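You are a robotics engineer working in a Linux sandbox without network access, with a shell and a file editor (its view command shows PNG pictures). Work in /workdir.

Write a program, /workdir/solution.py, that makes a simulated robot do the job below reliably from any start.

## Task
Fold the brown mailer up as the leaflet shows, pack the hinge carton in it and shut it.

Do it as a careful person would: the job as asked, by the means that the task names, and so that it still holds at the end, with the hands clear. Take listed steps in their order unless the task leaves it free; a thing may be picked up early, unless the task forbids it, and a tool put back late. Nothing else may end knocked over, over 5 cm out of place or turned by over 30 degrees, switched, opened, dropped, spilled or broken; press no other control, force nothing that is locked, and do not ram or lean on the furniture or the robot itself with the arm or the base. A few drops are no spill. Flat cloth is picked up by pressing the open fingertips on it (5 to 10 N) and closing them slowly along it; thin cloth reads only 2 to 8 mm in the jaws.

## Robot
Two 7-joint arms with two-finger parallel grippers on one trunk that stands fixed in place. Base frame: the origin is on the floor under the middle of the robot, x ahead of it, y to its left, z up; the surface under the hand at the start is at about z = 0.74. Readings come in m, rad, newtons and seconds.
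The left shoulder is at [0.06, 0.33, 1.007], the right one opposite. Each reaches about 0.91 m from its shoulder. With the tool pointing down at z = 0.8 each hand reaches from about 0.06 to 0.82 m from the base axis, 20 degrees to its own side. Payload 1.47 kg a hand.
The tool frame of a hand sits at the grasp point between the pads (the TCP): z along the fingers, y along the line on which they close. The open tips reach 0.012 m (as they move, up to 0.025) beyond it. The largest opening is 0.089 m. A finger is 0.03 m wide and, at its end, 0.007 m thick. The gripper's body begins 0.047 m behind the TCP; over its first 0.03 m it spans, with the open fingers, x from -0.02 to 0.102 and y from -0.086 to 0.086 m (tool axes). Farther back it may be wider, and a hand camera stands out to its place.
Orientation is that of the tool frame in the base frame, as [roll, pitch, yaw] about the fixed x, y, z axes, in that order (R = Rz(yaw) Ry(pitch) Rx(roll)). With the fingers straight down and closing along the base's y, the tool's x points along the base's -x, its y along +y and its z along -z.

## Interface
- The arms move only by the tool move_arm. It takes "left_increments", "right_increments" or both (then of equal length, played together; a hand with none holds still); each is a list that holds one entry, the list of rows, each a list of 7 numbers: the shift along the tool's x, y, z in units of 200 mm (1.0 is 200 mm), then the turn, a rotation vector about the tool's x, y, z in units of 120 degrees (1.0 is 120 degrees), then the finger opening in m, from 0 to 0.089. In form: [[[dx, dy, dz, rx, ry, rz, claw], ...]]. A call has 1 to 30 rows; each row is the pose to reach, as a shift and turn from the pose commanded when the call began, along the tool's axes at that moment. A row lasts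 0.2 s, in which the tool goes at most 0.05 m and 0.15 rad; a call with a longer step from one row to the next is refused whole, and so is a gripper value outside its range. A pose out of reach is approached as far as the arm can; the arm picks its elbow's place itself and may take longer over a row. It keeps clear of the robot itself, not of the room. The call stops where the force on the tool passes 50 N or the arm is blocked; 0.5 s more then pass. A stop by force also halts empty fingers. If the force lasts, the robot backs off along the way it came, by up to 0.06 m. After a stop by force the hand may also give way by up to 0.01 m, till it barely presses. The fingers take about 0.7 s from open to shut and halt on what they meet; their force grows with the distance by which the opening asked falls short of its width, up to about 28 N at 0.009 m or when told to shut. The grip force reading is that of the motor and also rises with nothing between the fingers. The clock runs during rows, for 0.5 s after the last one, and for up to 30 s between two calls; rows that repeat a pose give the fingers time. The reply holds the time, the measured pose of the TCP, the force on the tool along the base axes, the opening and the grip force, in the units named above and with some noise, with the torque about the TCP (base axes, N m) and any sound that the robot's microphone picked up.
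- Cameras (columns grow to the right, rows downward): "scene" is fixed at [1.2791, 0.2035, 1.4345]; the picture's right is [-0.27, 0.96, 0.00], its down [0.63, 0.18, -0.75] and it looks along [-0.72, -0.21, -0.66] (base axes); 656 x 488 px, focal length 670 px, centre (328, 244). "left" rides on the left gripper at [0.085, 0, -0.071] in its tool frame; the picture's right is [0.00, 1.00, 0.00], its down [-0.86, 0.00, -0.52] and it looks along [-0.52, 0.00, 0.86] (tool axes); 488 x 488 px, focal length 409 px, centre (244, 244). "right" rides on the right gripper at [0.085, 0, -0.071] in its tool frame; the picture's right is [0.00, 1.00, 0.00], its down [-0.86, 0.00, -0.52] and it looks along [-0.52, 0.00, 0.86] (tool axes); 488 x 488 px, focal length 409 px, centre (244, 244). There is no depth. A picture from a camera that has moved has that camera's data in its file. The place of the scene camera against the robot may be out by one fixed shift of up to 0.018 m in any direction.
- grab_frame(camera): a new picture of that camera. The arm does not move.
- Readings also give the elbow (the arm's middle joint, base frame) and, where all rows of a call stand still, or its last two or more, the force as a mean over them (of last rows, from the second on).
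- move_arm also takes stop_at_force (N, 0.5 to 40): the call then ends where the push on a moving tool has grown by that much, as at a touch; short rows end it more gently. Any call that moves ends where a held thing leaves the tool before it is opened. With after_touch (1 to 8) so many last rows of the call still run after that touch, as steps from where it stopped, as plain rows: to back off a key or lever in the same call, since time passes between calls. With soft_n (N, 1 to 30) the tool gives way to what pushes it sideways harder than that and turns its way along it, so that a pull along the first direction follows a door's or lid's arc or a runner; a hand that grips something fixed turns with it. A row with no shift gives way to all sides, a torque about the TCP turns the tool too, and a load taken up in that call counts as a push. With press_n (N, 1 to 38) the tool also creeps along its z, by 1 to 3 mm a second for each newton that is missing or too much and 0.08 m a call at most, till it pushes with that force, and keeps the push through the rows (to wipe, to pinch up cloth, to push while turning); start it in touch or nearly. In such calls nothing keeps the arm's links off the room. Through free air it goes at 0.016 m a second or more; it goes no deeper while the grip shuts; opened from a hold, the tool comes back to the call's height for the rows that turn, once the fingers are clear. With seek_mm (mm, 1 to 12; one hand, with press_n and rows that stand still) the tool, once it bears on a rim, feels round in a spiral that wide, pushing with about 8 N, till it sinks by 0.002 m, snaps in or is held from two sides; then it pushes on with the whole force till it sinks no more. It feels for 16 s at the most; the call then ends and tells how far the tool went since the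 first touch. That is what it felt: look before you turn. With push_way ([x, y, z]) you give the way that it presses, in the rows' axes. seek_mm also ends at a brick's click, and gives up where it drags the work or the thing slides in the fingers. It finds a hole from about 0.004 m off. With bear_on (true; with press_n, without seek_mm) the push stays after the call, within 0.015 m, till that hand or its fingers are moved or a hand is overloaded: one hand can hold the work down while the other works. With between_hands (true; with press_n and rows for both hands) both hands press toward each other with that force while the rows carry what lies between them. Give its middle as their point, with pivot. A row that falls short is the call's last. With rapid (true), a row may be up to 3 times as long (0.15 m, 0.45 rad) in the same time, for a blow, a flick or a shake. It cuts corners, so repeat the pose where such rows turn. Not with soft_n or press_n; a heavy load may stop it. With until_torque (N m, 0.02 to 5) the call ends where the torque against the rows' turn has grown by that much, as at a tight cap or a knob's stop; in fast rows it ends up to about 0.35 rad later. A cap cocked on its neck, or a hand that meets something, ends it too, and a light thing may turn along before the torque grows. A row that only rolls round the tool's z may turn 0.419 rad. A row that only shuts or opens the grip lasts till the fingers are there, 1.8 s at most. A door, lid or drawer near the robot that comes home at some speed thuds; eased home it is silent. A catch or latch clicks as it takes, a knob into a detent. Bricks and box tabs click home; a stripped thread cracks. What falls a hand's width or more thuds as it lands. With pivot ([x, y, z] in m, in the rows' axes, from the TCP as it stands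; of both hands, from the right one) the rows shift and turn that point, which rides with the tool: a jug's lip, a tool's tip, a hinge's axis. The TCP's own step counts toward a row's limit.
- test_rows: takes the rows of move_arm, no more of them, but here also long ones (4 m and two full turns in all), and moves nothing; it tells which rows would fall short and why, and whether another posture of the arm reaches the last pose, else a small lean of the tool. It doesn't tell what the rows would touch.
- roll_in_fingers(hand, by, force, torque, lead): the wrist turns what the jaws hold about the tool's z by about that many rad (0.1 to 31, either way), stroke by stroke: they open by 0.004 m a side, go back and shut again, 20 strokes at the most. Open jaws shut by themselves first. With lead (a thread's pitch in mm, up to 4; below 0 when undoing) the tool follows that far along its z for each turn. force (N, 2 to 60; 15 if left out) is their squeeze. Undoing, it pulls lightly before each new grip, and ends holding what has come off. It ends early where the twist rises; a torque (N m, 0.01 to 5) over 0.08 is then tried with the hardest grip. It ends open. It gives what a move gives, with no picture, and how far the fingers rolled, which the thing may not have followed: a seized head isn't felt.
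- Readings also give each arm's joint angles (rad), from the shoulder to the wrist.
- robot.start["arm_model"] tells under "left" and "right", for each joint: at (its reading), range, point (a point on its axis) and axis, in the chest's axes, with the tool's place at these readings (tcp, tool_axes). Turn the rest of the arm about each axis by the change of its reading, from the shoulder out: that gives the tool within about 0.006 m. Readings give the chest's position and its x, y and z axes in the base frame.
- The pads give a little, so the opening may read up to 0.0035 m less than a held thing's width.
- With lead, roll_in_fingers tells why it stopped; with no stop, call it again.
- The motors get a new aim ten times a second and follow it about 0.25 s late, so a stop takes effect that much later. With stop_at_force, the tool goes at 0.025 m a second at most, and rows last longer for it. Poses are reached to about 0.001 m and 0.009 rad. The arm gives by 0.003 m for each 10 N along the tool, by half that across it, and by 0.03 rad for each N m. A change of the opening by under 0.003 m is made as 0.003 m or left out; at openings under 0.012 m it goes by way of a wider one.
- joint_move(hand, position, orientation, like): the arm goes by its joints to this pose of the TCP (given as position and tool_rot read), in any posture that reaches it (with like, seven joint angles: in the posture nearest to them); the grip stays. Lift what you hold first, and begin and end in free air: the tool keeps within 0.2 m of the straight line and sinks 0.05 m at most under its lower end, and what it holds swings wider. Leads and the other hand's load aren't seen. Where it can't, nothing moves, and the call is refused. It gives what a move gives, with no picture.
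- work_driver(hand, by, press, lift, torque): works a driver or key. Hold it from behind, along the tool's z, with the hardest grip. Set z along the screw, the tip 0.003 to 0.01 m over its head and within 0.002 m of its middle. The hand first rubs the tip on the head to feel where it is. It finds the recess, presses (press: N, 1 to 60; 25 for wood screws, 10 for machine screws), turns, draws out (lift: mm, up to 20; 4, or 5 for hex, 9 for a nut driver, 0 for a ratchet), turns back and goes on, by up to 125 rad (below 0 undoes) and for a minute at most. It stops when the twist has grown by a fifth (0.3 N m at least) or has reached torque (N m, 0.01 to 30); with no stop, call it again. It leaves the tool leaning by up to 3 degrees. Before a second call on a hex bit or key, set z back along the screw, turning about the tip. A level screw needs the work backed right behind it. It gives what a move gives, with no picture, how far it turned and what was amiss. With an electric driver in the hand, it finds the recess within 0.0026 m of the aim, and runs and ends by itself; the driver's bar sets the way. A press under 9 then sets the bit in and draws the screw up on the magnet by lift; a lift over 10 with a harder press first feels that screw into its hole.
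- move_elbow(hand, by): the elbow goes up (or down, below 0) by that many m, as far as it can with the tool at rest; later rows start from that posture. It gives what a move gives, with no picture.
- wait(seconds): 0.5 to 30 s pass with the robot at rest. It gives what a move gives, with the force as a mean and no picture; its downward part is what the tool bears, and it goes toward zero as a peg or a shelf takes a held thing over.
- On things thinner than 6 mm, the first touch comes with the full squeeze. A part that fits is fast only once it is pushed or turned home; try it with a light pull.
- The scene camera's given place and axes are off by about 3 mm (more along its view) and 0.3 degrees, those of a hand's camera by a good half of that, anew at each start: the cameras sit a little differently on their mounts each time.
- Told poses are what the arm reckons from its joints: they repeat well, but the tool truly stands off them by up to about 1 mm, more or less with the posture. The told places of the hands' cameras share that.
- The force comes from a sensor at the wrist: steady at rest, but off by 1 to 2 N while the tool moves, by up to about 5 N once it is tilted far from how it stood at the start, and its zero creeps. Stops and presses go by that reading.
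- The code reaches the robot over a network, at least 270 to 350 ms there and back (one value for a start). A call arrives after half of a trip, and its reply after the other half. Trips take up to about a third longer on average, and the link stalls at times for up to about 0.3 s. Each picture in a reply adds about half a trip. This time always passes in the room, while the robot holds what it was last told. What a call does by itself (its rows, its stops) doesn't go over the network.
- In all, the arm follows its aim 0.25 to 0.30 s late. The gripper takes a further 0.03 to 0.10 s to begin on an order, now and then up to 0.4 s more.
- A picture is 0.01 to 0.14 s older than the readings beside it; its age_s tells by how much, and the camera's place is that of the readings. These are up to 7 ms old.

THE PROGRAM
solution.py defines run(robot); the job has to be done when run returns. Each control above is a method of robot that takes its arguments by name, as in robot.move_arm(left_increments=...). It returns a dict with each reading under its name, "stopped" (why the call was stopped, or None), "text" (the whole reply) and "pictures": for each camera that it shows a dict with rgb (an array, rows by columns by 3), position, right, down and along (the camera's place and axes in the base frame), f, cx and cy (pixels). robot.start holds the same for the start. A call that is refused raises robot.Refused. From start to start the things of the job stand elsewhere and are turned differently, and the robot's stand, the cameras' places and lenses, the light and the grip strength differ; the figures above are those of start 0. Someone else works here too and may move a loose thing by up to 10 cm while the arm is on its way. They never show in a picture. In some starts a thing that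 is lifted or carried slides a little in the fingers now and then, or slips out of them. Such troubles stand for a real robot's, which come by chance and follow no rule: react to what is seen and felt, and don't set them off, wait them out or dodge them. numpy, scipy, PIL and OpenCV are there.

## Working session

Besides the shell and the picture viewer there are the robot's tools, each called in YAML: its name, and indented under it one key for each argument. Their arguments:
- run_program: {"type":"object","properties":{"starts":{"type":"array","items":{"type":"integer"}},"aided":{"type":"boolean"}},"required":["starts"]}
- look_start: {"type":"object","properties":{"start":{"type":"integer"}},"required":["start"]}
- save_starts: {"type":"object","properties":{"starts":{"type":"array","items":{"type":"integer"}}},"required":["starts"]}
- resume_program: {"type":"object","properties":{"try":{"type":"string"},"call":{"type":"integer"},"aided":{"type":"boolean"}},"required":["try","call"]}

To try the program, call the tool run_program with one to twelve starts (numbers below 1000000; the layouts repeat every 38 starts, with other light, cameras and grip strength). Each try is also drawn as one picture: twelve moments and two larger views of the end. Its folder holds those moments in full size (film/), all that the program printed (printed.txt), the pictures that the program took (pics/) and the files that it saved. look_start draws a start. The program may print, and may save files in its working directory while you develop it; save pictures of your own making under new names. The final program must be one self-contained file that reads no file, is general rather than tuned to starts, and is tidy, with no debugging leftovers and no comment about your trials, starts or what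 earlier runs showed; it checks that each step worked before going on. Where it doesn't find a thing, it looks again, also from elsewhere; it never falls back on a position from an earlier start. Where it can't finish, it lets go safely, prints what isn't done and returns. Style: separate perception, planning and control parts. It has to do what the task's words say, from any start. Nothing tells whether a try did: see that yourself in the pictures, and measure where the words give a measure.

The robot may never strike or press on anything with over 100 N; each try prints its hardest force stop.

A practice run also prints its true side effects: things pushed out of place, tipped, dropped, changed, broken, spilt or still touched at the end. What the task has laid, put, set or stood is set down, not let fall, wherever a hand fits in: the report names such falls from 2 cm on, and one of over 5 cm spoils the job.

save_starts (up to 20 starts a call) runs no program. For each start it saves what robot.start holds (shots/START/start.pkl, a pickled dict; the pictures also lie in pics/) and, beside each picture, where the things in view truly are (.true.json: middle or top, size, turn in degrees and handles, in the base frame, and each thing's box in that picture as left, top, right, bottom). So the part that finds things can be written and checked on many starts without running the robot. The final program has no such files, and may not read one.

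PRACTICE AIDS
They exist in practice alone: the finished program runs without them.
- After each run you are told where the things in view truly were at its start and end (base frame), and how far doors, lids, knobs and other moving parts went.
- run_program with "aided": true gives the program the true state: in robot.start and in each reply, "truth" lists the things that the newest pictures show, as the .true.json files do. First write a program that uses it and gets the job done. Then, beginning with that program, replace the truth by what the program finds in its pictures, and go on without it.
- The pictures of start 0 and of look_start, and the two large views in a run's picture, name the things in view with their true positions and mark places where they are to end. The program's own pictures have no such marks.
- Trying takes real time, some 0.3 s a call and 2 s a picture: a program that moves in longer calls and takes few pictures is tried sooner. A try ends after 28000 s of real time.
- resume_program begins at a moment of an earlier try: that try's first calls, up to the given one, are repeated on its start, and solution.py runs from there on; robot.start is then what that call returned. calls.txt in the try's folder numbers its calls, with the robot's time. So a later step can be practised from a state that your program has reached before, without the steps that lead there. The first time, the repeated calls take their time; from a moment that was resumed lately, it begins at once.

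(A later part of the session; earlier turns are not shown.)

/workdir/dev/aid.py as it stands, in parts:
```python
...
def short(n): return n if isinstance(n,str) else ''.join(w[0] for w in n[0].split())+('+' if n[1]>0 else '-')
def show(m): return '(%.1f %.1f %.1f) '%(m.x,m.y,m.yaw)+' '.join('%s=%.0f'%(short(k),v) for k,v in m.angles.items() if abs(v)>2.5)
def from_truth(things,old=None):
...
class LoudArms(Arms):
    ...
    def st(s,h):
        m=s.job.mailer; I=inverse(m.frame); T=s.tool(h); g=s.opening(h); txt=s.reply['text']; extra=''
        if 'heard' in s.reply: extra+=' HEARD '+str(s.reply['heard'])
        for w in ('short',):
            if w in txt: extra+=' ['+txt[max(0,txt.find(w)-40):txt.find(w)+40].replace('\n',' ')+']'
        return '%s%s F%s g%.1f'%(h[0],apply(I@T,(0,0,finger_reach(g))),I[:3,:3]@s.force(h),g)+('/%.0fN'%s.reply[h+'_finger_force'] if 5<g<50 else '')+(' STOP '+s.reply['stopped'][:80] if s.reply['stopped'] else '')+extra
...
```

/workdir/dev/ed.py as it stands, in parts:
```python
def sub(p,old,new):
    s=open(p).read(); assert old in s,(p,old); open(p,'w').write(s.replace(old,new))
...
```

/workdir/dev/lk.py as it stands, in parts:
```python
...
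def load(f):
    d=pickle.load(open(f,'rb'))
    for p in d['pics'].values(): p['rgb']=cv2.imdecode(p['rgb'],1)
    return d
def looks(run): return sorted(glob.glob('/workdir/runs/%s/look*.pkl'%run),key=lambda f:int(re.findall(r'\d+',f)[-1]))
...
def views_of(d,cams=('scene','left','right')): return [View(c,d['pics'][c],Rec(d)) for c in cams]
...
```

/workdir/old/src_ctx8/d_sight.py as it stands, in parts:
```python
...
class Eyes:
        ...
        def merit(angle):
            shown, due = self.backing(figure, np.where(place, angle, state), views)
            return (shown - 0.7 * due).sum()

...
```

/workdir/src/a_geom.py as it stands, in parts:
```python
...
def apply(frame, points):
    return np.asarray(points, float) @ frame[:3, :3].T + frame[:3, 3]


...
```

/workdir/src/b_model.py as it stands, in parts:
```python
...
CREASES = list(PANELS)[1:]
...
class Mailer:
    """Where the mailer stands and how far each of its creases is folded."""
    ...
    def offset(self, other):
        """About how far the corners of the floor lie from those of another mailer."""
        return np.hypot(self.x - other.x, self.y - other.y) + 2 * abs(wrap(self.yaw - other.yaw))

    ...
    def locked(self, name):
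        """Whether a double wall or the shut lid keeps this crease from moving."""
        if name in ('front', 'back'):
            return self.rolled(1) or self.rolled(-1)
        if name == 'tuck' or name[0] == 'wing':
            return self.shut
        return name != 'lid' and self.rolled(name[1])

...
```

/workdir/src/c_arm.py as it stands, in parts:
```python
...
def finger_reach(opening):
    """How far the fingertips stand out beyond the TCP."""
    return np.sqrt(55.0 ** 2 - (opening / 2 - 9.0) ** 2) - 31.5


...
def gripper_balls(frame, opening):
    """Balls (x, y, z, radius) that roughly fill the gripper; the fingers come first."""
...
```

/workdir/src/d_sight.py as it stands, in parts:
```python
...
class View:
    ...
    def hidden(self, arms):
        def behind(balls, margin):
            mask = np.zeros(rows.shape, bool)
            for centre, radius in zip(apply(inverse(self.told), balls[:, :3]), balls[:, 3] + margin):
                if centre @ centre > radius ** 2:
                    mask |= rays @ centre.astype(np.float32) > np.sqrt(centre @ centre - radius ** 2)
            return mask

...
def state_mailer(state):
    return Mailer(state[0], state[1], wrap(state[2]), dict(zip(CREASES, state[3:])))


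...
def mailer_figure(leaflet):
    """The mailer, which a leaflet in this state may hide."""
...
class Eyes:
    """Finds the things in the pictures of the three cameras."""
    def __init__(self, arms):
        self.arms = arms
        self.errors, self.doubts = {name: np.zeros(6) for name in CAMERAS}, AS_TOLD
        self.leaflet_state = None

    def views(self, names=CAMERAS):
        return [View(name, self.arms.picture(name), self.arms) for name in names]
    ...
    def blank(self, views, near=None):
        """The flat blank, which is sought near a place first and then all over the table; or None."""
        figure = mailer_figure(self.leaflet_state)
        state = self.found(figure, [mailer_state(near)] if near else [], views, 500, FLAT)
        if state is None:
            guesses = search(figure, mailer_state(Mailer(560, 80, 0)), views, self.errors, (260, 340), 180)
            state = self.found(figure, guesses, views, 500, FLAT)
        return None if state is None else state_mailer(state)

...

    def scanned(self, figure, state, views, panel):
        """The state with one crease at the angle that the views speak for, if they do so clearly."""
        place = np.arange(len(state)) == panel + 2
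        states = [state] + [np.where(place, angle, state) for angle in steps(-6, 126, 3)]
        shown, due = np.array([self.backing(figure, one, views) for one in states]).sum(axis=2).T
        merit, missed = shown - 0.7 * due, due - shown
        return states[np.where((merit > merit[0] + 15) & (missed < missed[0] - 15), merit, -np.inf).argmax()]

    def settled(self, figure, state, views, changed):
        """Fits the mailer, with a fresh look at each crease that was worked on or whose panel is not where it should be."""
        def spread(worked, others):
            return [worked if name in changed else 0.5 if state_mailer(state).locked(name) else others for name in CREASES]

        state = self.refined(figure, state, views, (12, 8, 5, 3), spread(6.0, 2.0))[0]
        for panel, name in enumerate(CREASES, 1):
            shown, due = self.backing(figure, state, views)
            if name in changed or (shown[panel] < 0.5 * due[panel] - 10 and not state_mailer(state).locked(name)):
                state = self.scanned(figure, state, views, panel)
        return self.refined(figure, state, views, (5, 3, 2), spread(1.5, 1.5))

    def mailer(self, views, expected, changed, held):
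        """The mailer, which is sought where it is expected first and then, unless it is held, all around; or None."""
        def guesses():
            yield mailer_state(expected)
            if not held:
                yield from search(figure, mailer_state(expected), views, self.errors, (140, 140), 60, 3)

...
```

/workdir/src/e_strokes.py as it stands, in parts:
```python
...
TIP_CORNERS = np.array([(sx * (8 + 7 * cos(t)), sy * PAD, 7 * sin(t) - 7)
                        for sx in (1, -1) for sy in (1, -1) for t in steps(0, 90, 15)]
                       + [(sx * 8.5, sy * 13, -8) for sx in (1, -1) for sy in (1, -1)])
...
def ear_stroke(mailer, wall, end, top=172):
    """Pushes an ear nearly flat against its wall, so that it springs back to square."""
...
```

View /workdir/pics/m.png

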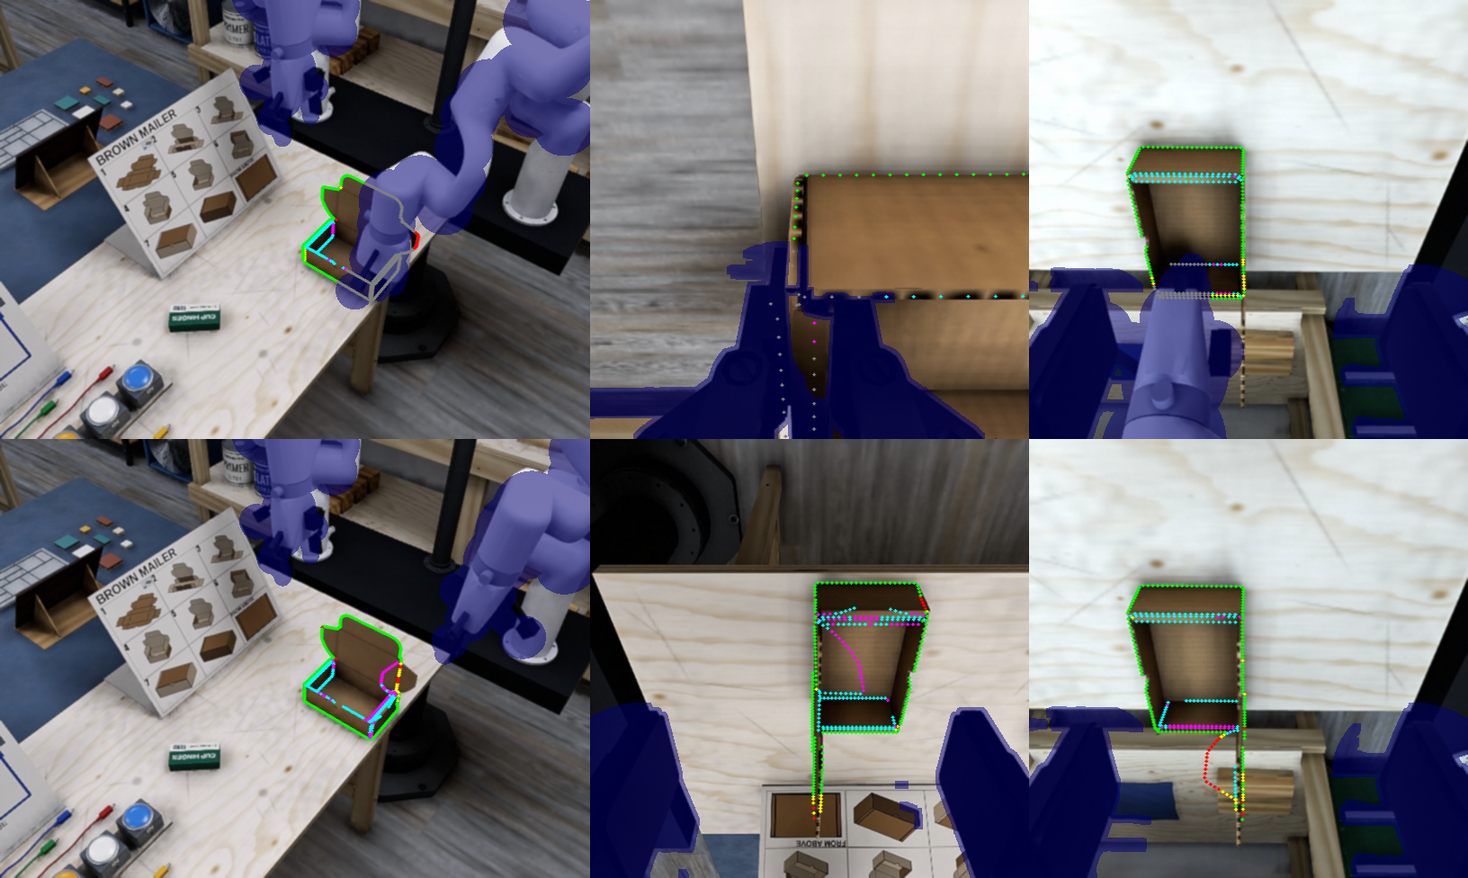

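```bash
cd /workdir && cp -r src old/src_ctx9 && cat dev/ed.py && python - <<'E'
exec(open('dev/ed.py').read())
sub('src/d_sight.py',"""                if centre @ centre > radius ** 2:
                    mask |= rays @ centre.astype(np.float32) > np.sqrt(centre @ centre - radius ** 2)
""","""                tangent = centre @ centre - radius ** 2
                mask |= tangent < 0 or rays @ centre.astype(np.float32) > np.sqrt(tangent)
""")
sub('src/d_sight.py',"""        self.leaflet_state = None

""","""        self.leaflet_state, self.worked = None, set()

""")
sub('src/d_sight.py',"""    def scanned(self, figure, state, views, panel):
        \"\"\"The state with one crease at the angle that the views speak for, if they do so clearly.\"\"\"""","""    def scanned(self, figure, state, views, panel, lead):
        \"\"\"The state with one crease at the angle that the views speak for, if they do so by this length of edges.\"\"\"""")
sub('src/d_sight.py',"(merit > merit[0] + 15) & (missed < missed[0] - 15)","(merit > merit[0] + lead) & (missed < missed[0] - lead)")
sub('src/d_sight.py',"""        \"\"\"Fits the mailer, with a fresh look at each crease that was worked on or whose panel is not where it should be.\"\"\"""","""        \"\"\"Fits the mailer, with a fresh look at the creases just folded and at earlier ones whose panels are amiss.\"\"\"""")
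sub('src/d_sight.py',"""            if name in changed or (shown[panel] < 0.5 * due[panel] - 10 and not state_mailer(state).locked(name)):
                state = self.scanned(figure, state, views, panel)
""","""            if name in changed:
                state = self.scanned(figure, state, views, panel, 15)
            elif name in self.worked and not state_mailer(state).locked(name) and shown[panel] < 0.7 * due[panel] - 15:
                state = self.scanned(figure, state, views, panel, 50)
""")
sub('src/d_sight.py',"""        figure = mailer_figure(self.leaflet_state)
        for guess in guesses():""","""        figure = mailer_figure(self.leaflet_state)
        self.worked.update(changed)
        for guess in guesses():""")
E
cat > dev/p13.py <<'E'
"""replays recorded looks through the present eyes"""
exec(open('/workdir/dev/lk.py').read())
class E2(Eyes):
    def scanned(s,fig,st,V,panel,lead):
        r=Eyes.scanned(s,fig,st,V,panel,lead); s.n+=1
        if r[panel+2]!=st[panel+2]: s.notes.append('%s %.0f>%.0f'%(short(CREASES[panel-1]),st[panel+2],r[panel+2]))
        return r
for run in sys.argv[1:]:
    e=E2(None); T=None; e.n=0; n=0; t0=time.process_time()
    for f in looks(run):
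        d=load(f); T=from_truth(d['truth'],T)
        if 'expected' not in d: continue
        e.errors,e.doubts,e.leaflet_state=d['errors'],d['doubts'],d['leaflet']; e.notes=[]; n+=1
        m=e.mailer(views_of(d),Mailer(*d['expected']),d['changed'],d['held'])
        if not m: print(run,f[-6:-4],'NONE'); continue
        bad=['%s=%.0f(%.0f)'%(short(k),v,T.angles[k]) for k,v in m.angles.items() if abs(v-T.angles[k])>10 and k[0] not in('top','inner')]
        if bad or e.notes or m.offset(T)>5: print(run,f[-6:-4],e.notes,bad,'off %.1f'%m.offset(T))
    print(run,n,'looks',e.n,'scans cpu %.0f'%(time.process_time()-t0),flush=True)
E
(OMP_NUM_THREADS=1 python dev/p13.py 048_start{54,48,38,39,46,51} 047_start{3,31,36,37} > /tmp/r1.txt 2>&1 &  OMP_NUM_THREADS=1 python dev/p13.py 048_start{52,53,55,56,57,58} 047_start{4,5,6,7} > /tmp/r2.txt 2>&1; wait); cat /tmp/r1.txt /tmp/r2.txt
```

```text
def sub(p,old,new):
    s=open(p).read(); assert old in s,(p,old); open(p,'w').write(s.replace(old,new))
def between(p,a,b,new):
    s=open(p).read(); i=s.index(a); j=s.index(b,i) if b else len(s); open(p,'w').write(s[:i]+new+s[j:])
048_start54 24 ['back 86>87'] [] off 1.4
048_start54 26 ['o- 99>90'] [] off 1.7
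048_start54 31 looks 29 scans cpu 19
048_start48 10 ['front 72>69'] [] off 1.3
048_start48 22 ['o- 99>90'] ['w-=114(0)'] off 1.2
048_start48 23 [] ['w-=114(0)'] off 0.6
048_start48 24 [] ['w-=114(-1)'] off 1.2
048_start48 25 [] ['w-=114(-1)'] off 2.1
048_start48 32 [] ['w-=114(-1)'] off 2.2
048_start48 33 [] ['w-=114(-1)'] off 1.0
048_start48 35 [] ['w-=114(-1)'] off 0.8
048_start48 36 ['lid 78>93'] ['w-=114(-25)'] off 1.3
048_start48 25 looks 25 scans cpu 17
048_start38 22 ['o- 100>90'] [] off 1.1
048_start38 39 ['lid 79>93'] [] off 2.0
048_start38 26 looks 23 scans cpu 16
048_start39 06 ['front 71>69'] [] off 1.0
048_start39 15 ['o+ 26>0'] [] off 1.2
048_start39 16 ['o+ 21>3'] [] off 1.1
048_start39 20 ['o- 40>42'] [] off 0.6
048_start39 42 ['lid 80>93'] [] off 1.3
048_start39 31 looks 29 scans cpu 21
048_start46 05 ['front 75>72'] [] off 0.4
048_start46 11 [] ['front=73(90)'] off 1.5
048_start46 23 ['o- 99>90'] [] off 0.5
048_start46 38 ['lid 80>93'] [] off 0.4
048_start46 28 looks 28 scans cpu 18
048_start51 17 ['o- 40>-3'] [] off 1.2
048_start51 38 ['lid 79>93'] [] off 1.5
048_start51 27 looks 29 scans cpu 20
047_start3 17 ['o- 38>-3'] [] off 1.7
047_start3 38 ['lid 80>93'] [] off 2.2
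047_start3 27 looks 27 scans cpu 19
047_start31 06 [] ['front=55(72)'] off 1.8
047_start31 19 ['o- 37>-3'] [] off 3.0
047_start31 24 ['o- 100>90'] [] off 1.1
047_start31 26 ['tuck 56>51'] [] off 2.0
047_start31 41 ['lid 87>90'] [] off 2.0
047_start31 29 looks 27 scans cpu 19
047_start36 21 ['o- 91>90'] [] off 1.1
047_start36 23 ['tuck 56>51'] [] off 2.8
047_start36 24 [] ['w-=94(0)'] off 2.5
047_start36 37 ['lid 79>93'] [] off 1.4
047_start36 26 looks 25 scans cpu 17
047_start37 41 ['lid 87>93'] [] off 0.4
047_start37 28 looks 24 scans cpu 18
048_start52 20 ['o+ 89>87'] [] off 3.1
048_start52 23 ['tuck 55>51'] [] off 2.6
048_start52 34 ['lid 87>93'] [] off 2.5
048_start52 27 looks 24 scans cpu 17
048_start53 17 ['o- 41>-3'] [] off 2.2
048_start53 23 ['o- 99>90'] [] off 1.5
048_start53 41 ['lid 78>93'] [] off 1.1
048_start53 29 looks 26 scans cpu 18
048_start55 22 ['o- 88>90'] [] off 1.0
048_start55 24 ['tuck 58>54'] [] off 1.3
048_start55 37 ['lid 79>93'] [] off 1.2
048_start55 26 looks 25 scans cpu 18
048_start56 22 ['o- 99>90'] [] off 1.3
048_start56 25 [] ['w-=94(0)'] off 0.8
048_start56 35 ['lid 79>93'] [] off 1.0
048_start56 26 looks 26 scans cpu 18
048_start57 35 ['lid 85>93'] [] off 1.2
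048_start57 26 looks 23 scans cpu 16
048_start58 10 ['front 72>69'] [] off 3.1
048_start58 17 ['o- 41>-3'] [] off 1.2
048_start58 18 ['o- 41>42'] [] off 1.4
048_start58 38 ['lid 79>93'] [] off 2.6
048_start58 27 looks 28 scans cpu 18
047_start4 06 ['front 57>72'] [] off 2.5
047_start4 17 ['o- 41>42'] [] off 2.9
047_start4 35 ['lid 79>93'] [] off 2.6
047_start4 26 looks 26 scans cpu 18
047_start5 11 ['front 73>72'] [] off 2.1
047_start5 22 ['o- 91>90'] [] off 2.6
047_start5 24 ['tuck 55>51'] [] off 3.1
047_start5 35 ['lid 88>93'] [] off 3.2
047_start5 26 looks 24 scans cpu 18
047_start6 17 ['o- 41>-3'] [] off 1.2
047_start6 18 ['t- 11>15'] [] off 1.2
047_start6 38 ['lid 79>93'] [] off 1.3
047_start6 27 looks 26 scans cpu 18
047_start7 24 ['tuck 56>60'] [] off 1.6
047_start7 35 ['lid 80>93'] [] off 2.1
047_start7 26 looks 25 scans cpu 17
```

```bash
cd /workdir && for r in 048_start51 047_start3 048_start53 048_start58; do echo $r; grep -m1 rim runs/$r/log.txt; sed -n '/^-- 8/,/^-- 9/p' runs/$r/log.txt | cut -c1-150; done; grep -A14 "^-- 14" runs/048_start56/log.txt | cut -c1-200
```

```text
048_start51
  rim 189 foot -205
-- 8 left outer wall t=341
   345 l[-178.5  -59.5  258.4] F[-0.1 -0.2 -0.3] g0.0 box [ 0.2 -1.1] -0 t0 
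   350 l[-215.2   25.2   -4.8] F[0. 0. 0.] g0.0 box [ 0.2 -1.1] -0 t0 
   352 l[-210.7   25.3   -5.5] F[-0.1 -0.2 -0.2] g0.0 box [ 0.2 -1.1] -0 t0 
   353 l[-203.8   25.6   -5.4] F[-8.3  0.   0. ] g0.0 box [5.2 0.9] -0 t0 back=48
   354 l[-203.8   25.6   -5.5] F[-6.3 -0.1  0. ] g0.0 box [5.2 0.9] -0 t0 
   361 l[-143.6   25.2   77.6] F[-0.7 -0.5 -0.8] g0.0 box [ 0.2 -1.1] -0 t0 t-=6
   364 l[-89.4  25.4  89.7] F[-0.6 -0.4 -0.8] g0.0 box [ 0.2 -1.1] -0 t0 
   367 l[-218.    25.2  128.3] F[-0.4 -0.4 -0.6] g0.0 box [ 0.2 -1.1] -0 t0 
   368 l[-223.9   25.3  137.9] F[-0.6 -0.3 -0.7] g87.6 box [ 0.2 -1. ] -0 t0 
  see17 t=372 err -0.2 0.7 0.2 1432/0.71/0.9 o-=-3(-1) t-=11(6) (480 95 -90) 
   376 l[-178.6  -59.8  258.5] F[-0.2  0.  -0.2] g0.0 box [ 0.2 -1. ] -0 t0 
   381 l[-215.6   24.8   -4.6] F[ 0.1 -0.2 -0.3] g0.0 box [ 0.2 -1. ] -0 t0 
   383 l[-210.2   25.7   -5.5] F[-0.  -0.1 -0.2] g0.0 box [ 0.2 -1. ] -0 t0 
   384 l[-203.8   25.1   -5. ] F[-8.4 -0.2  0.5] g0.0 box [5.2 1. ] -0 t0 
   385 l[-203.7   25.2   -5. ] F[-6.5 -0.3  0.3] g0.0 box [5.2 1. ] -0 t0 
   392 l[-144.4   25.    77.2] F[-1.8 -0.2 -0.9] g0.0 box [ 0.2 -1. ] -0 t0 back=50 o-=48 t-=20 i-=9
   395 l[-89.2  25.   89.7] F[-1.7  0.  -0.3] g0.0 box [ 0.2 -1. ] -0 t0 o-=84 t-=17 i-=7
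   398 l[-217.7   24.7  128.3] F[-0.6 -0.2 -0.7] g0.0 box [ 0.2 -1. ] -0 t0 o-=40 t-=9 i-=2
   400 l[-223.2   24.8  138.2] F[-0.6 -0.3 -0.5] g87.6 box [ 0.2 -1.1] -0 t0 
  see18 t=403 err 0.1 0.8 0.2 1490/0.76/0.9 o-=40(40) t-=12(9) (480 95 -90) 
-- 9 right inner wall t=403
047_start3
  rim 89 foot -295
-- 8 left outer wall t=325
   329 l[-156.5 -103.6  257.7] F[0.3 0.4 0. ] g0.0 box [-1.2  0.8] -0 t0 
   334 l[-214.4   25.3   -4.8] F[0.2 0.3 0. ] g0.0 box [-1.2  0.8] -0 t0 
   335 l[-209.7   25.6   -5.6] F[ 0.2  0.1 -0.1] g0.0 box [-1.2  0.8] -0 t0 
   337 l[-204.8   25.4   -5.9] F[-7.7  0.2  0.4] g0.0 box [3.6 2.1] -0 t0 
   338 l[-204.7   25.3   -6. ] F[-6.7  0.2  0.2] g0.0 box [3.6 2.1] -0 t0 
   344 l[-142.8   25.1   76.6] F[0.2 0.3 0. ] g0.0 box [-1.2  0.8] -0 t0 back=49
   347 l[-88.5  25.4  90.1] F[-0.   0.1 -0.1] g0.0 box [-1.2  0.8] -0 t0 
   350 l[-217.1   25.6  127.7] F[0.1 0.2 0.3] g0.0 box [-1.2  0.8] -0 t0 
   352 l[-222.8   24.5  137.2] F[0.4 0.2 0.3] g87.6 box [-1.2  0.7] 0 t0 
  see17 t=355 err 0.8 -1.0 -0.2 1671/0.77/0.9 o-=-3(-0) t-=9(1) (520 -14 -105) 
   359 l[-155.9 -104.   257.6] F[0.2 0.1 0. ] g0.0 box [-0.8  0.7] 0 t0 
   364 l[-214.6   25.7   -4.7] F[0.3 0.5 0.3] g0.0 box [-0.8  0.7] 0 t0 
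   366 l[-210.    25.2   -6.1] F[0.2 0.5 0.1] g0.0 box [-0.8  0.7] 0 t0 
   367 l[-204.7   25.3   -5.2] F[-7.8  0.2  0.3] g0.0 box [4. 2.] 0 t0 
   368 l[-204.5   25.4   -5. ] F[-6.4 -0.1  0.2] g0.0 box [4. 2.] 0 t0 t-=2
   375 l[-143.4   25.    77.3] F[-0.5  0.4 -0.4] g0.0 box [-0.8  0.7] 0 t0 o-=52 t-=11 i-=10
   378 l[-88.7  25.6  90. ] F[-0.9  0.4  0.1] g0.0 box [0.1 1. ] 0 t0 o-=87 t-=9 i-=8
   380 l[-216.8   25.6  128.4] F[0.3 0.2 0.1] g0.0 box [-0.8  0.7] 0 t0 o-=42 t-=4 i-=4
   382 l[-222.7   25.5  137.3] F[0.2 0.3 0. ] g87.6 box [-0.8  0.6] 0 t0 
  see18 t=386 err 1.1 -0.9 -0.1 1646/0.80/0.9 o-=41(42) t-=9(4) i-=-2(4) (520 -14 -105) 
-- 9 right inner wall t=386
048_start53
  rim 238 foot -154
-- 8 left outer wall t=330
   333 l[-177.6  -59.9  258.3] F[ 0.4  0.  -0.4] g0.0 box [-1.4  0.4] 0 t0 back=54
   338 l[-214.4   25.2   -4.4] F[0.1 0.2 0. ] g0.0 box [-1.4  0.4] 0 t0 
   339 l[-209.7   25.2   -5.1] F[0.2 0.  0.1] g0.0 box [-1.4  0.4] 0 t0 
   341 l[-203.9   25.4   -4.6] F[-8.6  0.7 -0.1] g0.0 box [4.6 2.5] 0 t0 
   342 l[-203.9   25.4   -4.2] F[-6.4  0.3 -0.2] g0.0 box [4.6 2.5] 0 t0 
   349 l[-143.7   25.    77.1] F[ 0.4  0.4 -0.5] g0.0 box [-1.4  0.4] 0 t0 t-=8 i-=-2
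   351 l[-89.6  24.9  90.2] F[ 0.2  0.4 -0.7] g0.0 box [-1.4  0.4] 0 t0 
   354 l[-217.7   24.1  127.5] F[ 0.5  0.8 -0.9] g0.0 box [-1.4  0.4] 0 t0 
   356 l[-223.3   24.9  138.1] F[ 0.3  0.3 -0.4] g87.6 box [-1.4  0.2] 0 t0 
  see17 t=359 err 1.7 -0.5 -0.2 1476/0.83/0.9 lid=7(0) o-=-3(-1) t-=11(8) (479 144 -90) 
   363 l[-178.2  -60.4  258.2] F[ 0.2  0.5 -0.7] g0.0 box [-1.7  0.3] 0 t0 
   368 l[-214.7   25.5   -3.8] F[0.5 0.2 0.2] g0.0 box [-1.7  0.3] 0 t0 
   369 l[-210.    25.1   -4.3] F[ 0.2  0.2 -0.1] g0.0 box [-1.7  0.3] 0 t0 
   370 l[-204.4   25.7   -3.9] F[-8.2 -0.  -0.2] g0.0 box [3.3 2.3] 0 t0 back=55
   371 l[-204.1   25.7   -3.9] F[-6.9 -0.3  0.2] g0.0 box [4.3 2.3] 0 t0 
   372 l[-204.2   25.8   -3.6] F[-5.5 -0.5  0. ] g0.0 box [4.3 2.3] 0 t0 
   379 l[-143.6   24.8   77.6] F[-0.1  0.5 -1. ] g0.0 box [-0.7 -0.7] 0 t0 o-=48 t-=22 i-=8
   382 l[-88.5  25.6  89.9] F[-0.3  0.1 -0.4] g0.0 box [-1.7  0.3] 0 t0 o-=84 t-=20
   385 l[-217.2   25.2  128. ] F[ 0.3  0.6 -0.2] g0.0 box [-1.7  0.3] 0 t0 o-=39 t-=11 i-=1
   386 l[-223.1   25.9  137.7] F[ 0.4  0.6 -0.3] g87.6 box [-1.7  0.6] 0 t0 
  see18 t=390 err 2.0 -0.2 -0.2 1391/0.79/1.0 o-=40(39) t-=10(11) (480 144 -90) 
-- 9 right inner wall t=390
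048_start58
  rim 188 foot -204
-- 8 left outer wall t=347
   351 l[-177.9  -59.8  258. ] F[ 0.1  0.  -0.4] g0.0 box [-1.1  0.2] 0 t0 
   357 l[-215.4   24.9   -4.3] F[ 0.6 -0.3  0. ] g0.0 box [-1.1  0.2] 0 t0 
   358 l[-209.9   24.4   -5.5] F[ 0.9  0.  -0.5] g0.0 box [-1.1  0.2] 0 t0 
   360 l[-204.    24.6   -5.5] F[-8.1 -0.3 -0.2] g0.0 box [4.9 2.2] 0 t0 
   361 l[-203.9   24.7   -5.6] F[-5.7 -0.2 -0.1] g0.0 box [4.9 2.2] 1 t0 
   368 l[-144.4   24.3   77.1] F[ 0.7 -0.5 -0.5] g0.0 box [-1.1  0.2] 0 t0 back=50 t-=5 i-=-2
   370 l[-89.6  25.4  90.1] F[ 0.5 -0.6 -0.6] g0.0 box [-1.1  0.2] 0 t0 
   374 l[-216.8   25.2  127.4] F[ 0.1 -0.4 -0.2] g0.0 box [-1.1  0.2] 0 t0 
   377 l[-222.8   25.2  138.6] F[ 0.4 -0.6 -0.3] g88.3 box [-1.1  0.1] 0 t0 
  see17 t=380 err 0.8 -0.5 0.1 1779/0.86/0.9 o-=-3(-1) t-=10(5) (479 96 -90) 
   384 l[-177.7  -59.9  258.5] F[ 0.7  0.3 -0.8] g0.0 box [-0.8  0.2] 0 t0 
   389 l[-215.1   24.8   -4.1] F[ 0.5  0.2 -0.8] g0.0 box [-0.8  0.2] 0 t0 
   391 l[-210.5   25.5   -4.8] F[ 0.1  0.3 -0.6] g0.0 box [-0.8  0.2] 0 t0 
   392 l[-203.7   25.2   -4.6] F[-8.4 -0.1 -0.3] g0.0 box [5.2 2.2] 0 t0 
   393 l[-203.7   25.2   -4.5] F[-5.9 -0.3 -0.2] g0.0 box [5.2 2.2] 0 t0 
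   400 l[-144.2   25.    77.3] F[-0.4 -0.2 -0.6] g0.0 box [-0.8  0.2] 0 t0 o-=50 t-=18 i-=8
   403 l[-89.8  25.3  90. ] F[-0.5 -0.  -0.4] g0.0 box [-0.8  0.2] 0 t0 o-=85 t-=15 i-=6
   406 l[-217.7   25.   128.5] F[ 0.9  0.  -0.4] g0.0 box [-0.8  0.2] 0 t0 o-=40 t-=8 i-=1
   407 l[-223.6   24.6  138.4] F[ 1.   0.  -0.8] g88.3 box [-0.8 -0.1] 0 t0 
  see18 t=411 err 1.2 -0.4 0.1 1591/0.79/0.9 o-=41(40) t-=10(8) (480 96 -90) 
-- 9 right inner wall t=411
-- 14 left wing t=525
   529 l[-177.7  -60.9  258.8] F[-1.4 -0.3 -0.1] g0.0 box [-0.3 -0. ] 0 t0 tuck=54
   541 l[-56.6 -49.8  86.6] F[-3.7 -1.  -0.2] g9.4/2N box [ 1.7 -0. ] 0 t0 w-=168
   542 l[-57.  -51.3  86.5] F[-3.5 -0.4 -0.1] g6.6/11N box [ 0.7 -1. ] 0 t0 back=90 w-=172
   545 l[-166.   -52.4  130.9] F[-1.5 -0.9  0.1] g35.9/0N box [-0.3 -0. ] 0 t0 w-=93
   547 l[-176.   -52.2  137.6] F[-1.4 -0.7 -0.4] g88.1 box [-0.3  0.2] 0 t0 
  see25 t=552 err 0.4 0.1 -0.2 1233/0.92/0.9 w-=94(0) (482 139 -90) 
-- 15 right wing t=552
   556 l[-177.9  -61.5  257.6] F[-1.5 -0.  -0.4] g21.8/0N box [-0.4  0.1] 0 t0 
   559 l[-51.5  51.3  61.1] F[-1.3 -0.3  0.3] g21.8/0N box [-0.4  0.1] 0 t0 
   562 l[-31.6  51.7  17. ] F[-1.4 -0.3 -0.1] g21.8/0N box [-0.4  0.1] 0 t0 
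   564 l[-31.9  51.6  17.5] F[-1.6  0.1 -0.4] g2.7 box [-0.4  0.1] 0 t0 
   567 r[ 82.6  51.6 125.9] F[-0.7 -0.2  1. ] g19.9/0N box [-0.4  0.1] 0 t0 
   569 r[ 82.9  51.6 126.5] F[-0.5 -0.3  1. ] g0.0 box [-0.4  0.1] 0 t0 
   582 r[ 59.2 -50.3  85.7] F[ 1.9 -0.9  1.2] g8.2/2N box [-1.4 -0.9] -1 t0 w+=170
```

```bash
cd /workdir && sed -n '/^-- 5/,/^-- 6/p' runs/048_start39/log.txt | cut -c1-150;  sed -n '/^-- 0/,/^-- 1/p' runs/048_start39/log.txt | cut -c1-150 | head -24; sed -n '/^-- 1 /,/^-- 4/p' runs/048_start46/log.txt | cut -c1-190 | head -70
```

```text
-- 5 right outer wall t=303
   308 r[177.9 -59.7 258.8] F[ 0.4 -0.5  0. ] g0.0 box [-1.1  0.2] 0 t0 
   313 r[214.2  25.3   1.6] F[ 2.4 -4.1  9.7] g0.0 box [-1.1  0.2] 0 t0 
   314 r[209.5  25.1   1.6] F[ 0.6 -0.7  0.7] g0.0 box [-1.1  0.2] 0 t0 
   316 r[199.7  25.7   1.5] F[ 3.2 -1.   2.1] g0.0 box [-1.1  0.2] 0 t0 
   317 r[199.3  25.7   1.5] F[ 4.2 -1.4  1.8] g0.0 box [-2.1  0.2] 0 t0 
   318 r[198.9  25.9   1.4] F[ 5.1 -1.4  1.9] g0.0 box [-2.1  0.2] 0 t0 
   319 r[198.3  26.1   1.5] F[ 6.4 -1.6  2.4] g0.0 box [-2.1  0.2] 0 t0 
   326 r[134.8  24.9  80.6] F[-0.1  0.1  0.8] g0.0 box [-0.1  0.2] 0 t0 t+=10
   329 r[79.4 25.3 88.6] F[ 0.2 -0.3  0.5] g0.0 box [-0.1  0.2] 0 t0 
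   331 r[208.8  24.8 127.4] F[ 0.5 -0.5  0.2] g0.0 box [-1.1  0.2] 0 t0 
   333 r[213.9  24.5 138.6] F[ 0.1 -0.4  0.5] g88.6 box [-1.1 -0.1] -0 t0 
  see15 t=337 err 0.8 -0.4 -0.1 1773/0.78/1.1 o+=-0(0) t+=8(10) (480 246 -90) 
   342 r[178.7 -60.1 258.4] F[ 0.3 -0.6  0.3] g0.0 box [-0.8 -0.1] 0 t0 
   347 r[215.   25.7   1.4] F[ 2.9 -5.6 10.6] g0.0 box [-0.8 -0.1] 0 t0 
   348 r[209.4  25.    1.4] F[1.2 0.4 2.6] g0.0 box [-0.8 -0.1] 0 t0 
   350 r[203.5  26.6   1.5] F[ 7.5 -0.7  2.7] g0.0 box [-3.8  0.9] 0 t0 
   357 r[141.5  24.9  80.2] F[0.5 0.  0.4] g0.0 box [ 0.2 -0.1] 0 t0 back=52
   359 r[87.2 25.7 88.8] F[0.4 0.  0.3] g0.0 box [-0.8 -0.1] 0 t0 
   362 r[214.9  24.8 128. ] F[ 0.3 -0.1  0.7] g0.0 box [-0.8 -0.1] 0 t0 
   364 r[221.1  25.2 138.2] F[ 0.5 -0.2  0.3] g88.6 box [-0.8  0.1] 0 t0 
  see16 t=368 err 0.9 -1.0 -0.1 1693/0.75/1.1 o+=2(0) t+=3(11) (479 246 -90) 
   372 r[177.9 -60.1 258.5] F[-0.1 -0.4  0.5] g0.0 box [-0.9 -0.1] -0 t0 
   378 r[215.   24.9   1.5] F[ 3.2 -5.3 10.4] g0.0 box [-0.9 -0.1] -0 t0 
   379 r[209.3  25.2   1.4] F[ 0.8 -0.8  1.2] g0.0 box [-0.9 -0.1] -0 t0 
   380 r[203.   26.3   1.4] F[ 6.4 -1.4  1.9] g0.0 box [-4.9  0.9] -0 t0 
   387 r[141.4  24.8  80.6] F[ 1.6 -0.3  1. ] g0.0 box [-0.9 -0.1] -0 t0 o+=43 t+=27 i+=10
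   390 r[87.1 25.5 89. ] F[ 0.7 -0.8  1. ] g0.0 box [-0.9 -0.1] -0 t0 o+=81 t+=23 i+=8
   393 r[214.9  25.  128.1] F[ 0.1 -0.2  0.4] g0.0 box [-0.9 -0.1] -0 t0 o+=38 t+=13 i+=2
   395 r[220.7  25.3 137.9] F[ 0.1 -0.2  0.3] g87.5 box [-0.9  0.2] -0 t0 
  see17 t=398 err 0.4 -1.5 -0.0 1561/0.77/1.1 o+=39(38) t+=12(13) (478 247 -90) 
-- 6 left back ear t=398
-- 0 front wall t=23
   28 l[-291.6   28.4  347.1] F[0.4 0.2 0.4] g0.0 box [ 0.4 -0.4] -0 t0 
   32 r[  14.8 -667.4  347.1] F[ 0.1 -0.2  0. ] g0.0 box [ 0.4 -0.4] -0 t0 
  see3 t=34 err -0.8 0.2 0.3 1863/0.95/0.9  (655 237 -24) 
   39 r[-30.3 -15.2   8.2] F[-0.3 -0.3  1.1] g0.0 box [ 0.4 -0.4] -0 t0 
   40 r[-30.3 -15.7   5.9] F[-0.3  1.3  8.2] g0.0 box [ 0.4 -0.4] -0 t0 
   42 r[-29.6 -14.8   5.2] F[-3.3 -5.5 17.4] g0.0 box [0.9 1. ] -0 t0 
   43 r[-29.5 -14.9   5.1] F[-1.3 -1.7 19. ] g0.0 box [0.9 1. ] -0 t0 
   44 r[-29.5 -14.9   5. ] F[-2.5 -4.3 22.7] g0.0 box [0.9 1. ] -0 t0 
   45 r[-29.7 -14.9   5.1] F[-0.6 -0.1 22.7] g0.0 box [0.9 1. ] -0 t0 
Trouble with the front wall: the fingers find nothing firm to lean on
   48 l[-30.  118.6 230.4] F[0.1 0.6 0.6] g0.0 box [0.9 1. ] -0 t0 
   51 r[-29.2 -23.7 121.4] F[-0.2 -0.4  0.5] g0.0 box [0.9 1. ] -0 t0 
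   59 l[-291.8   28.4  358.9] F[0.4 0.4 0.5] g87.5 box [0.9 1. ] -0 t0 
   64 r[  14.4 -666.6  358.9] F[-0.3  0.2  0. ] g88.6 box [0.9 1. ] -0 t0 
  see4 t=67 err -1.1 -0.5 0.2 3506/0.84/0.7  (656 237 -24) 
   75 l[-126.   138.2  258.1] F[ 0.7 -0.  -0.2] g0.0 box [1.1 0.5] -0 t0 
   80 r[  14.2 -667.3  347.3] F[-0.4 -0.3  0.4] g0.0 box [1.1 0.5] -0 t0 
  see5 t=83 err -0.7 -0.6 0.2 1888/0.95/0.9  (656 237 -24) 
   87 r[-30.5 -14.5   7.9] F[-0.1  0.1  0.6] g0.0 box [1.1 0.5] -0 t0 
   88 r[-29.9 -15.5   6. ] F[-0.1  1.6  8.2] g0.0 box [1.1 0.5] -0 t0 
   90 r[-29.  -13.9   5.5] F[-2.6 -4.2 17.1] g0.0 box [1.6 1.8] -0 t0 
   91 r[-28.9 -14.    5.4] F[-0.8 -0.6 18.7] g0.0 box [1.6 1.8] -0 t0 
   92 r[-28.9 -14.    5.4] F[-2.  -3.9 22.6] g0.0 box [1.6 1.8] -0 t0 
-- 1 back wall's crease t=95
   103 l[-47.4 183.3 259.2] F[ 0.   0.1 -0.3] g44.0/0N box [0.  0.2] -0 t0 
  see6 t=105 err -0.3 0.2 0.1 1673/0.99/1.0  (584 187 4) 
   110 l[-40.4  61.   66.6] F[ 0.2  0.2 -0.2] g44.0/0N box [0.  0.2] -0 t0 
   113 l[-32.4  60.7  19.2] F[0.  0.3 0.1] g44.0/0N box [0.  0.2] -0 t0 
   116 l[-32.   51.5  18.5] F[0.  0.4 0.1] g2.7 box [0.  0.2] -0 t0 front=90
   120 l[-59.3  49.6  18.9] F[-0.5  0.3  0.4] g2.7 box [-103.7    8.6] -79 t0 
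  see7 t=125 err -0.2 0.6 0.2 2077/0.89/0.9  (481 188 -75) 
   (break_back rates 0.68)
   129 r[ 157.2 -104.3  258.4] F[0.1 0.1 0. ] g0.0 box [0.2 0. ] -0 t0 
   134 r[ 55.2 -74.8   9.6] F[-0.3 -0.6 -0.2] g0.0 box [0.2 0. ] -0 t0 
   136 r[ 55.5 -75.8   6.9] F[ 0.1 -2.4 14.1] g0.0 box [0.2 0. ] -0 t0 
   137 r[ 55.5 -75.7   6.8] F[ 1.9 -5.1 21.5] g0.0 box [0.2 0. ] -0 t0 
   138 r[ 55.5 -75.8   6.9] F[ 0.6 -0.4 20.7] g0.0 box [0.2 0. ] -0 t0 
   ELBOW off 168 room 273 left [-7.  0.  9. 26. -3.  1. -9.] [-19.  -6.  18.  23. -19.  -7.   8.]
   144 l[-30.2  33.3  66.9] F[-0.7  1.6  0.5] g2.7 box [ 0.5 -6.3] -0 t29 front=82 back=29 o+=3
   146 r[ 65.1 -81.4 123. ] F[-0.2 -0.8 -0.5] g0.0 box [ 0.2 -7.2] -0 t28 
   148 l[-30.8  50.9  18.4] F[0.1 0.2 0.2] g2.7 box [ 0.9 -1.2] -0 t0 front=90 back=27 o+=1
   150 r[ 72.5 -84.6 131.7] F[-0.  -0.4 -0.4] g88.0 box [0.2 0.6] -0 t0 
  see8 t=154 err 0.6 1.2 0.2 1750/0.79/0.9 back=27(27) (480 188 -75) 
-- 2 back wall t=154
   158 r[ 155.9 -104.4  258.4] F[ 0.  -0.2  0. ] g0.0 box [-0.3  0.5] -0 t0 
   164 r[122.8  10.1   9.4] F[-0.1 -0.3 -0.2] g0.0 box [-0.6 -0.4] -0 t0 
   165 r[122.8   9.9   7.7] F[ 0.8 -1.3  8.4] g0.0 box [-0.6 -0.4] -0 t0 
   166 r[122.8   9.9   7.7] F[ 0.7 -2.7 14.4] g0.0 box [-0.6 -0.4] -0 t0 
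   167 r[122.9   9.9   7.6] F[ 0.6 -2.2 17.2] g0.0 box [-0.6 -0.4] -0 t0 
   170 l[-52.9  51.2 136.1] F[ 0.1 -0.1 -0.4] g20.0/0N box [-0.6 -0.4] -0 t0 front=71
   172 l[-52.3  52.  137. ] F[-0.1 -0.2 -0.2] g44.8/0N box [-0.6 -0.4] -0 t0 
   183 l[ 34.9  75.4 144.6] F[-0.1  0.1  0.5] g44.8/0N box [-0.6 -0.4] -0 t0 back=123 lid=6 tuck=2
   186 l[  34.9 -103.   238.5] F[-0.1  0.1 -0.8] g44.8/0N box [-0.6 -0.4] -0 t0 back=64 lid=1
   188 l[  34.6 -103.3  249.5] F[ 0.1  0.2 -0.3] g87.6 box [-0.6 -0.4] -0 t0 
  see9 t=191 err -0.1 1.1 0.2 2548/0.88/0.9 front=73(71) back=63(64) (480 188 -75) 
-- 3 right back ear t=191
   195 l[-187.   -11.6  258.9] F[-0.  -0.1 -0.2] g44.0/0N box [ 0.1 -1.1] -0 t0 
   198 l[-52.5  61.2  62.6] F[-0.2 -0.   0.1] g44.0/0N box [ 0.1 -1.1] -0 t0 
   201 l[-32.   60.7  18.5] F[-0.3 -0.6 -0.3] g44.0/0N box [ 0.1 -1.1] -0 t0 
   204 l[-31.2  51.8  17.4] F[ 0.1 -0.9  2.3] g2.7 box [ 0.4 -0.1] -0 t0 front=90
   206 r[134.9   8.9 122.5] F[-0.2 -0.4 -0.3] g0.0 box [-0.3  1.1] -0 t0 back=62
   211 l[-26.   60.4  17.7] F[-0.2 -0.3  0. ] g2.7 box [-8.3  2.3] -15 t0 back=60
   213 r[578.1 -81.  359.2] F[0.1 0.1 0. ] g88.0 box [ 0.4 -0.1] -0 t0 
  see10 t=216 err -0.4 -0.3 0.1 1683/0.81/0.9  (480 197 -90) 
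   220 r[178.2 -60.6 258.6] F[ 0.   0.  -0.2] g0.0 box [ 0.4 -0.2] -0 t0 
   225 r[119.5 -86.5  10.5] F[ 0.9 -1.   1.6] g0.0 STOP stopped in row 6 (right hand): the force on the tool passed its limit at 50 N (t box [-0.6 -0.2] -0 t0 
Trouble with the right back ear: stopped in row 6 (right hand): the force on the tool passed its limit at 50 N (the readings are from after the stop); the commanded pose is now the measured 
   228 r[188.4 -93.6 107. ] F[-0.2 -0.1 -0.2] g0.0 box [ 0.4 -0.2] -0 t0 
   230 l[-83.2  51.3 126.2] F[ 0.1 -0.4 -0.6] g32.0/0N box [-0.6 -2.2] 1 t0 front=72
   236 l[-182.2  -79.3  358.6] F[-0.3 -0.1  0.1] g87.6 box [-0.6 -2.2] 1 t0 
   242 r[576.8 -82.8 358.6] F[ 0.2  0.1 -0.4] g87.6 box [-0.6 -2.2] 1 t0 
  see11 t=245 err -0.1 0.5 -0.5 3335/0.81/0.7 front=73(90) (479 198 -89) 
   249 l[-177.4  -56.5  259.3] F[ 0.   0.1 -0.1] g44.0/0N box [ 0.1 -0.5] 0 t0 
  see12 t=251 err -0.4 0.6 -0.4 2497/0.83/0.8  (479 198 -89) 
   254 l[-52.9  60.5  63. ] F[-0.2 -0.2  0.2] g44.0/0N box [ 0.1 -0.5] 0 t0 
   257 l[-31.8  60.7  19.3] F[-0.2 -0.5 -0.2] g44.0/0N box [ 0.1 -0.5] 0 t0 
   259 l[-32.1  51.   18.7] F[-0.  -0.4 -0.1] g2.7 box [ 0.1 -0.5] 0 t0 front=90
   261 r[178.4 -60.2 257.8] F[-0.2 -0.1 -0.2] g0.0 box [ 0.1 -0.5] 0 t0 
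   270 r[ 52.6 -57.3  26.1] F[0.5 1.  0.2] g0.0 box [-0.9 -0.5] -1 t0 back=49 be+=166
   273 r[170.9  -5.9 119.7] F[-0.2  0.2 -0.1] g0.0 box [ 0.1 -0.5] 0 t0 be+=88
   274 r[177.4  -2.7 128.5] F[-0.1 -0.2 -0.3] g88.0 box [ 0.1 -0.2] 0 t0 
  see13 t=276 err -0.2 -0.0 -0.4 1716/0.83/0.9 back=49(49) be+=89(88) (478 198 -89) 
-- 4 right front ear t=276
```

```bash
cd /workdir && for s in 5 8; do echo step $s; for f in runs/04[3-8]*/log.txt; do n=$(sed -n "/^-- $s /,/^-- $((s+1)) /p" $f | grep -c "see.* o[+-]="); echo -n "$n "; done; echo; done; grep -n "50 N\|limit" runs/048_start46/calls.txt | head; cat runs/048_start46/printed.txt | cut -c1-600; grep -n "^Trouble" runs/048_start46/log.txt; sed -n 1,5p runs/048_start46/calls.txt | cut -c1-300; grep -h "limit at 50" runs/04[3-8]*/log.txt | cut -c1-120
```

```text
step 5
1 1 0 1 1 1 1 0 1 1 1 1 1 1 1 1 1 1 1 1 1 1 1 3 1 1 1 1 1 1 1 1 1 1 
step 8
1 1 0 1 1 1 2 0 2 1 1 1 1 3 2 2 1 1 1 1 2 1 1 1 1 1 2 1 2 1 1 1 1 2 
DONE (477.2 185.9 -90.1) front=90 back=88 lid=93 tuck=89 fe+=88 be+=90 w+=95 o+=90 t+=91 i+=88 fe-=88 be-=88 w-=94 o-=89 t-=91 i-=88 ['Trouble with the right back ear: stopped in row 6 (right hand): the force on the tool passed its limit at 50 N']
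74:Trouble with the right back ear: stopped in row 6 (right hand): the force on the tool passed its limit at 50 N (the readings are from after the stop); the commanded pose is now the measured one
1 1.4 s move_arm
2 2.8 s move_arm
3 3.2 s grab_frame
4 3.7 s grab_frame
5 4.3 s grab_frame
   225 r[119.5 -86.5  10.5] F[ 0.9 -1.   1.6] g0.0 STOP stopped in row 6 (right hand): the force on the tool passed its 
Trouble with the right back ear: stopped in row 6 (right hand): the force on the tool passed its limit at 50 N (the read
```

```bash
cd /workdir && cat > /tmp/a.py <<'E'
exec(open('/workdir/dev/lk.py').read())
for b in (55,58,60,62,64):
    m=Mailer(0,0,0,{'back':b,'front':90}); th,bk=ear_stroke(m,'back',1)
    print(b,[round(apply(f,TIP_CORNERS+finger_reach(0)*Z)[:,2].min(),1) for f,g in th[1:8]], [round((gripper_balls(f,g)[:,2]-gripper_balls(f,g)[:,3])[4:].min()) for f,g in th[1:8]], apply(th[1][0],finger_reach(0)*Z))
for k in (10,11,12):
    d=load('/workdir/runs/048_start46/look%02d.pkl'%k); print(show(Mailer(*d['expected'])),d['leaflet'],d['joints'])
d=pickle.load(open('/workdir/runs/048_start46/state04.pkl','rb')); print(d['things'])
E
OMP_NUM_THREADS=1 python /tmp/a.py; awk '$0 ~ /2[12][0-9]\.[0-9]/' runs/048_start46/calls.txt | head -12 | cut -c1-200
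```

```text
55 [np.float64(-1.4), np.float64(3.2), np.float64(8.4), np.float64(13.0), np.float64(15.4), np.float64(17.0), np.float64(18.4)] [6, 11, 16, 20, 23, 25, 27] [117.7 -86.4   5.2]
58 [np.float64(0.5), np.float64(4.7), np.float64(9.8), np.float64(14.0), np.float64(16.1), np.float64(17.3), np.float64(18.6)] [8, 13, 17, 21, 23, 25, 27] [117.7 -85.9   7.1]
60 [np.float64(1.8), np.float64(5.8), np.float64(10.6), np.float64(14.6), np.float64(16.4), np.float64(17.6), np.float64(18.7)] [10, 14, 18, 22, 24, 25, 27] [117.7 -85.6   8.4]
62 [np.float64(3.1), np.float64(6.8), np.float64(11.4), np.float64(15.2), np.float64(16.8), np.float64(17.7), np.float64(18.8)] [11, 15, 19, 22, 24, 26, 27] [117.7 -85.1   9.7]
64 [np.float64(4.3), np.float64(7.8), np.float64(12.2), np.float64(15.7), np.float64(17.1), np.float64(17.9), np.float64(18.8)] [12, 16, 20, 23, 25, 26, 27] [117.7 -84.7  10.9]
(480.1 197.4 -89.9) front=90 back=63 [ 598.6 -102.4   -0.2] {'left': array([-0. ,  0.4,  0.1,  2.2,  0.7,  0.7,  1.1]), 'right': array([ 0.6, -0. ,  0.1,  1.9,  0.1,  1.1,  2.2])}
(480.2 197.4 -89.8) front=90 back=59 [ 598.6 -102.4   -0.2] {'left': array([-0.2, -0.4, -0. ,  2.2,  0.2,  1.3,  1.3]), 'right': array([ 0.6, -0. ,  0.1,  1.9,  0.1,  1.1,  2.2])}
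(478.5 198.1 -89.5) front=73 back=59 [ 598.6 -102.4   -0.2] {'left': array([-0.1,  0.2,  0. ,  2.1,  0.5,  1. ,  1.2]), 'right': array([ 0.6, -0. ,  0.1,  1.9,  0.1,  1.1,  2.2])}
{'leaflet': (array([[   1. ,    0. ,   -0. ,  598.3],
       [  -0. ,    0.8,   -0.5, -184.6],
       [   0. ,    0.5,    0.8,  872.6],
       [   0. ,    0. ,    0. ,    1. ]]), array([420.,   6., 312.])), 'carton': (array([[ -0.2,  -1. ,   0. , 823.8],
       [  1. ,  -0.2,   0. ,  -9.8],
       [  0. ,   0. ,   1. , 753. ],
       [  0. ,   0. ,   0. ,   1. ]]), array([100.,  50.,  26.]))}
99 210.9 s move_arm
100 212.6 s move_arm
101 216.3 s joint_move
102 216.7 s grab_frame
103 217.2 s grab_frame
104 217.7 s grab_frame
105 220.2 s move_arm
106 222.7 s joint_move
107 224.7 s move_arm
108 227.7 s move_arm
109 229.9 s move_arm
```

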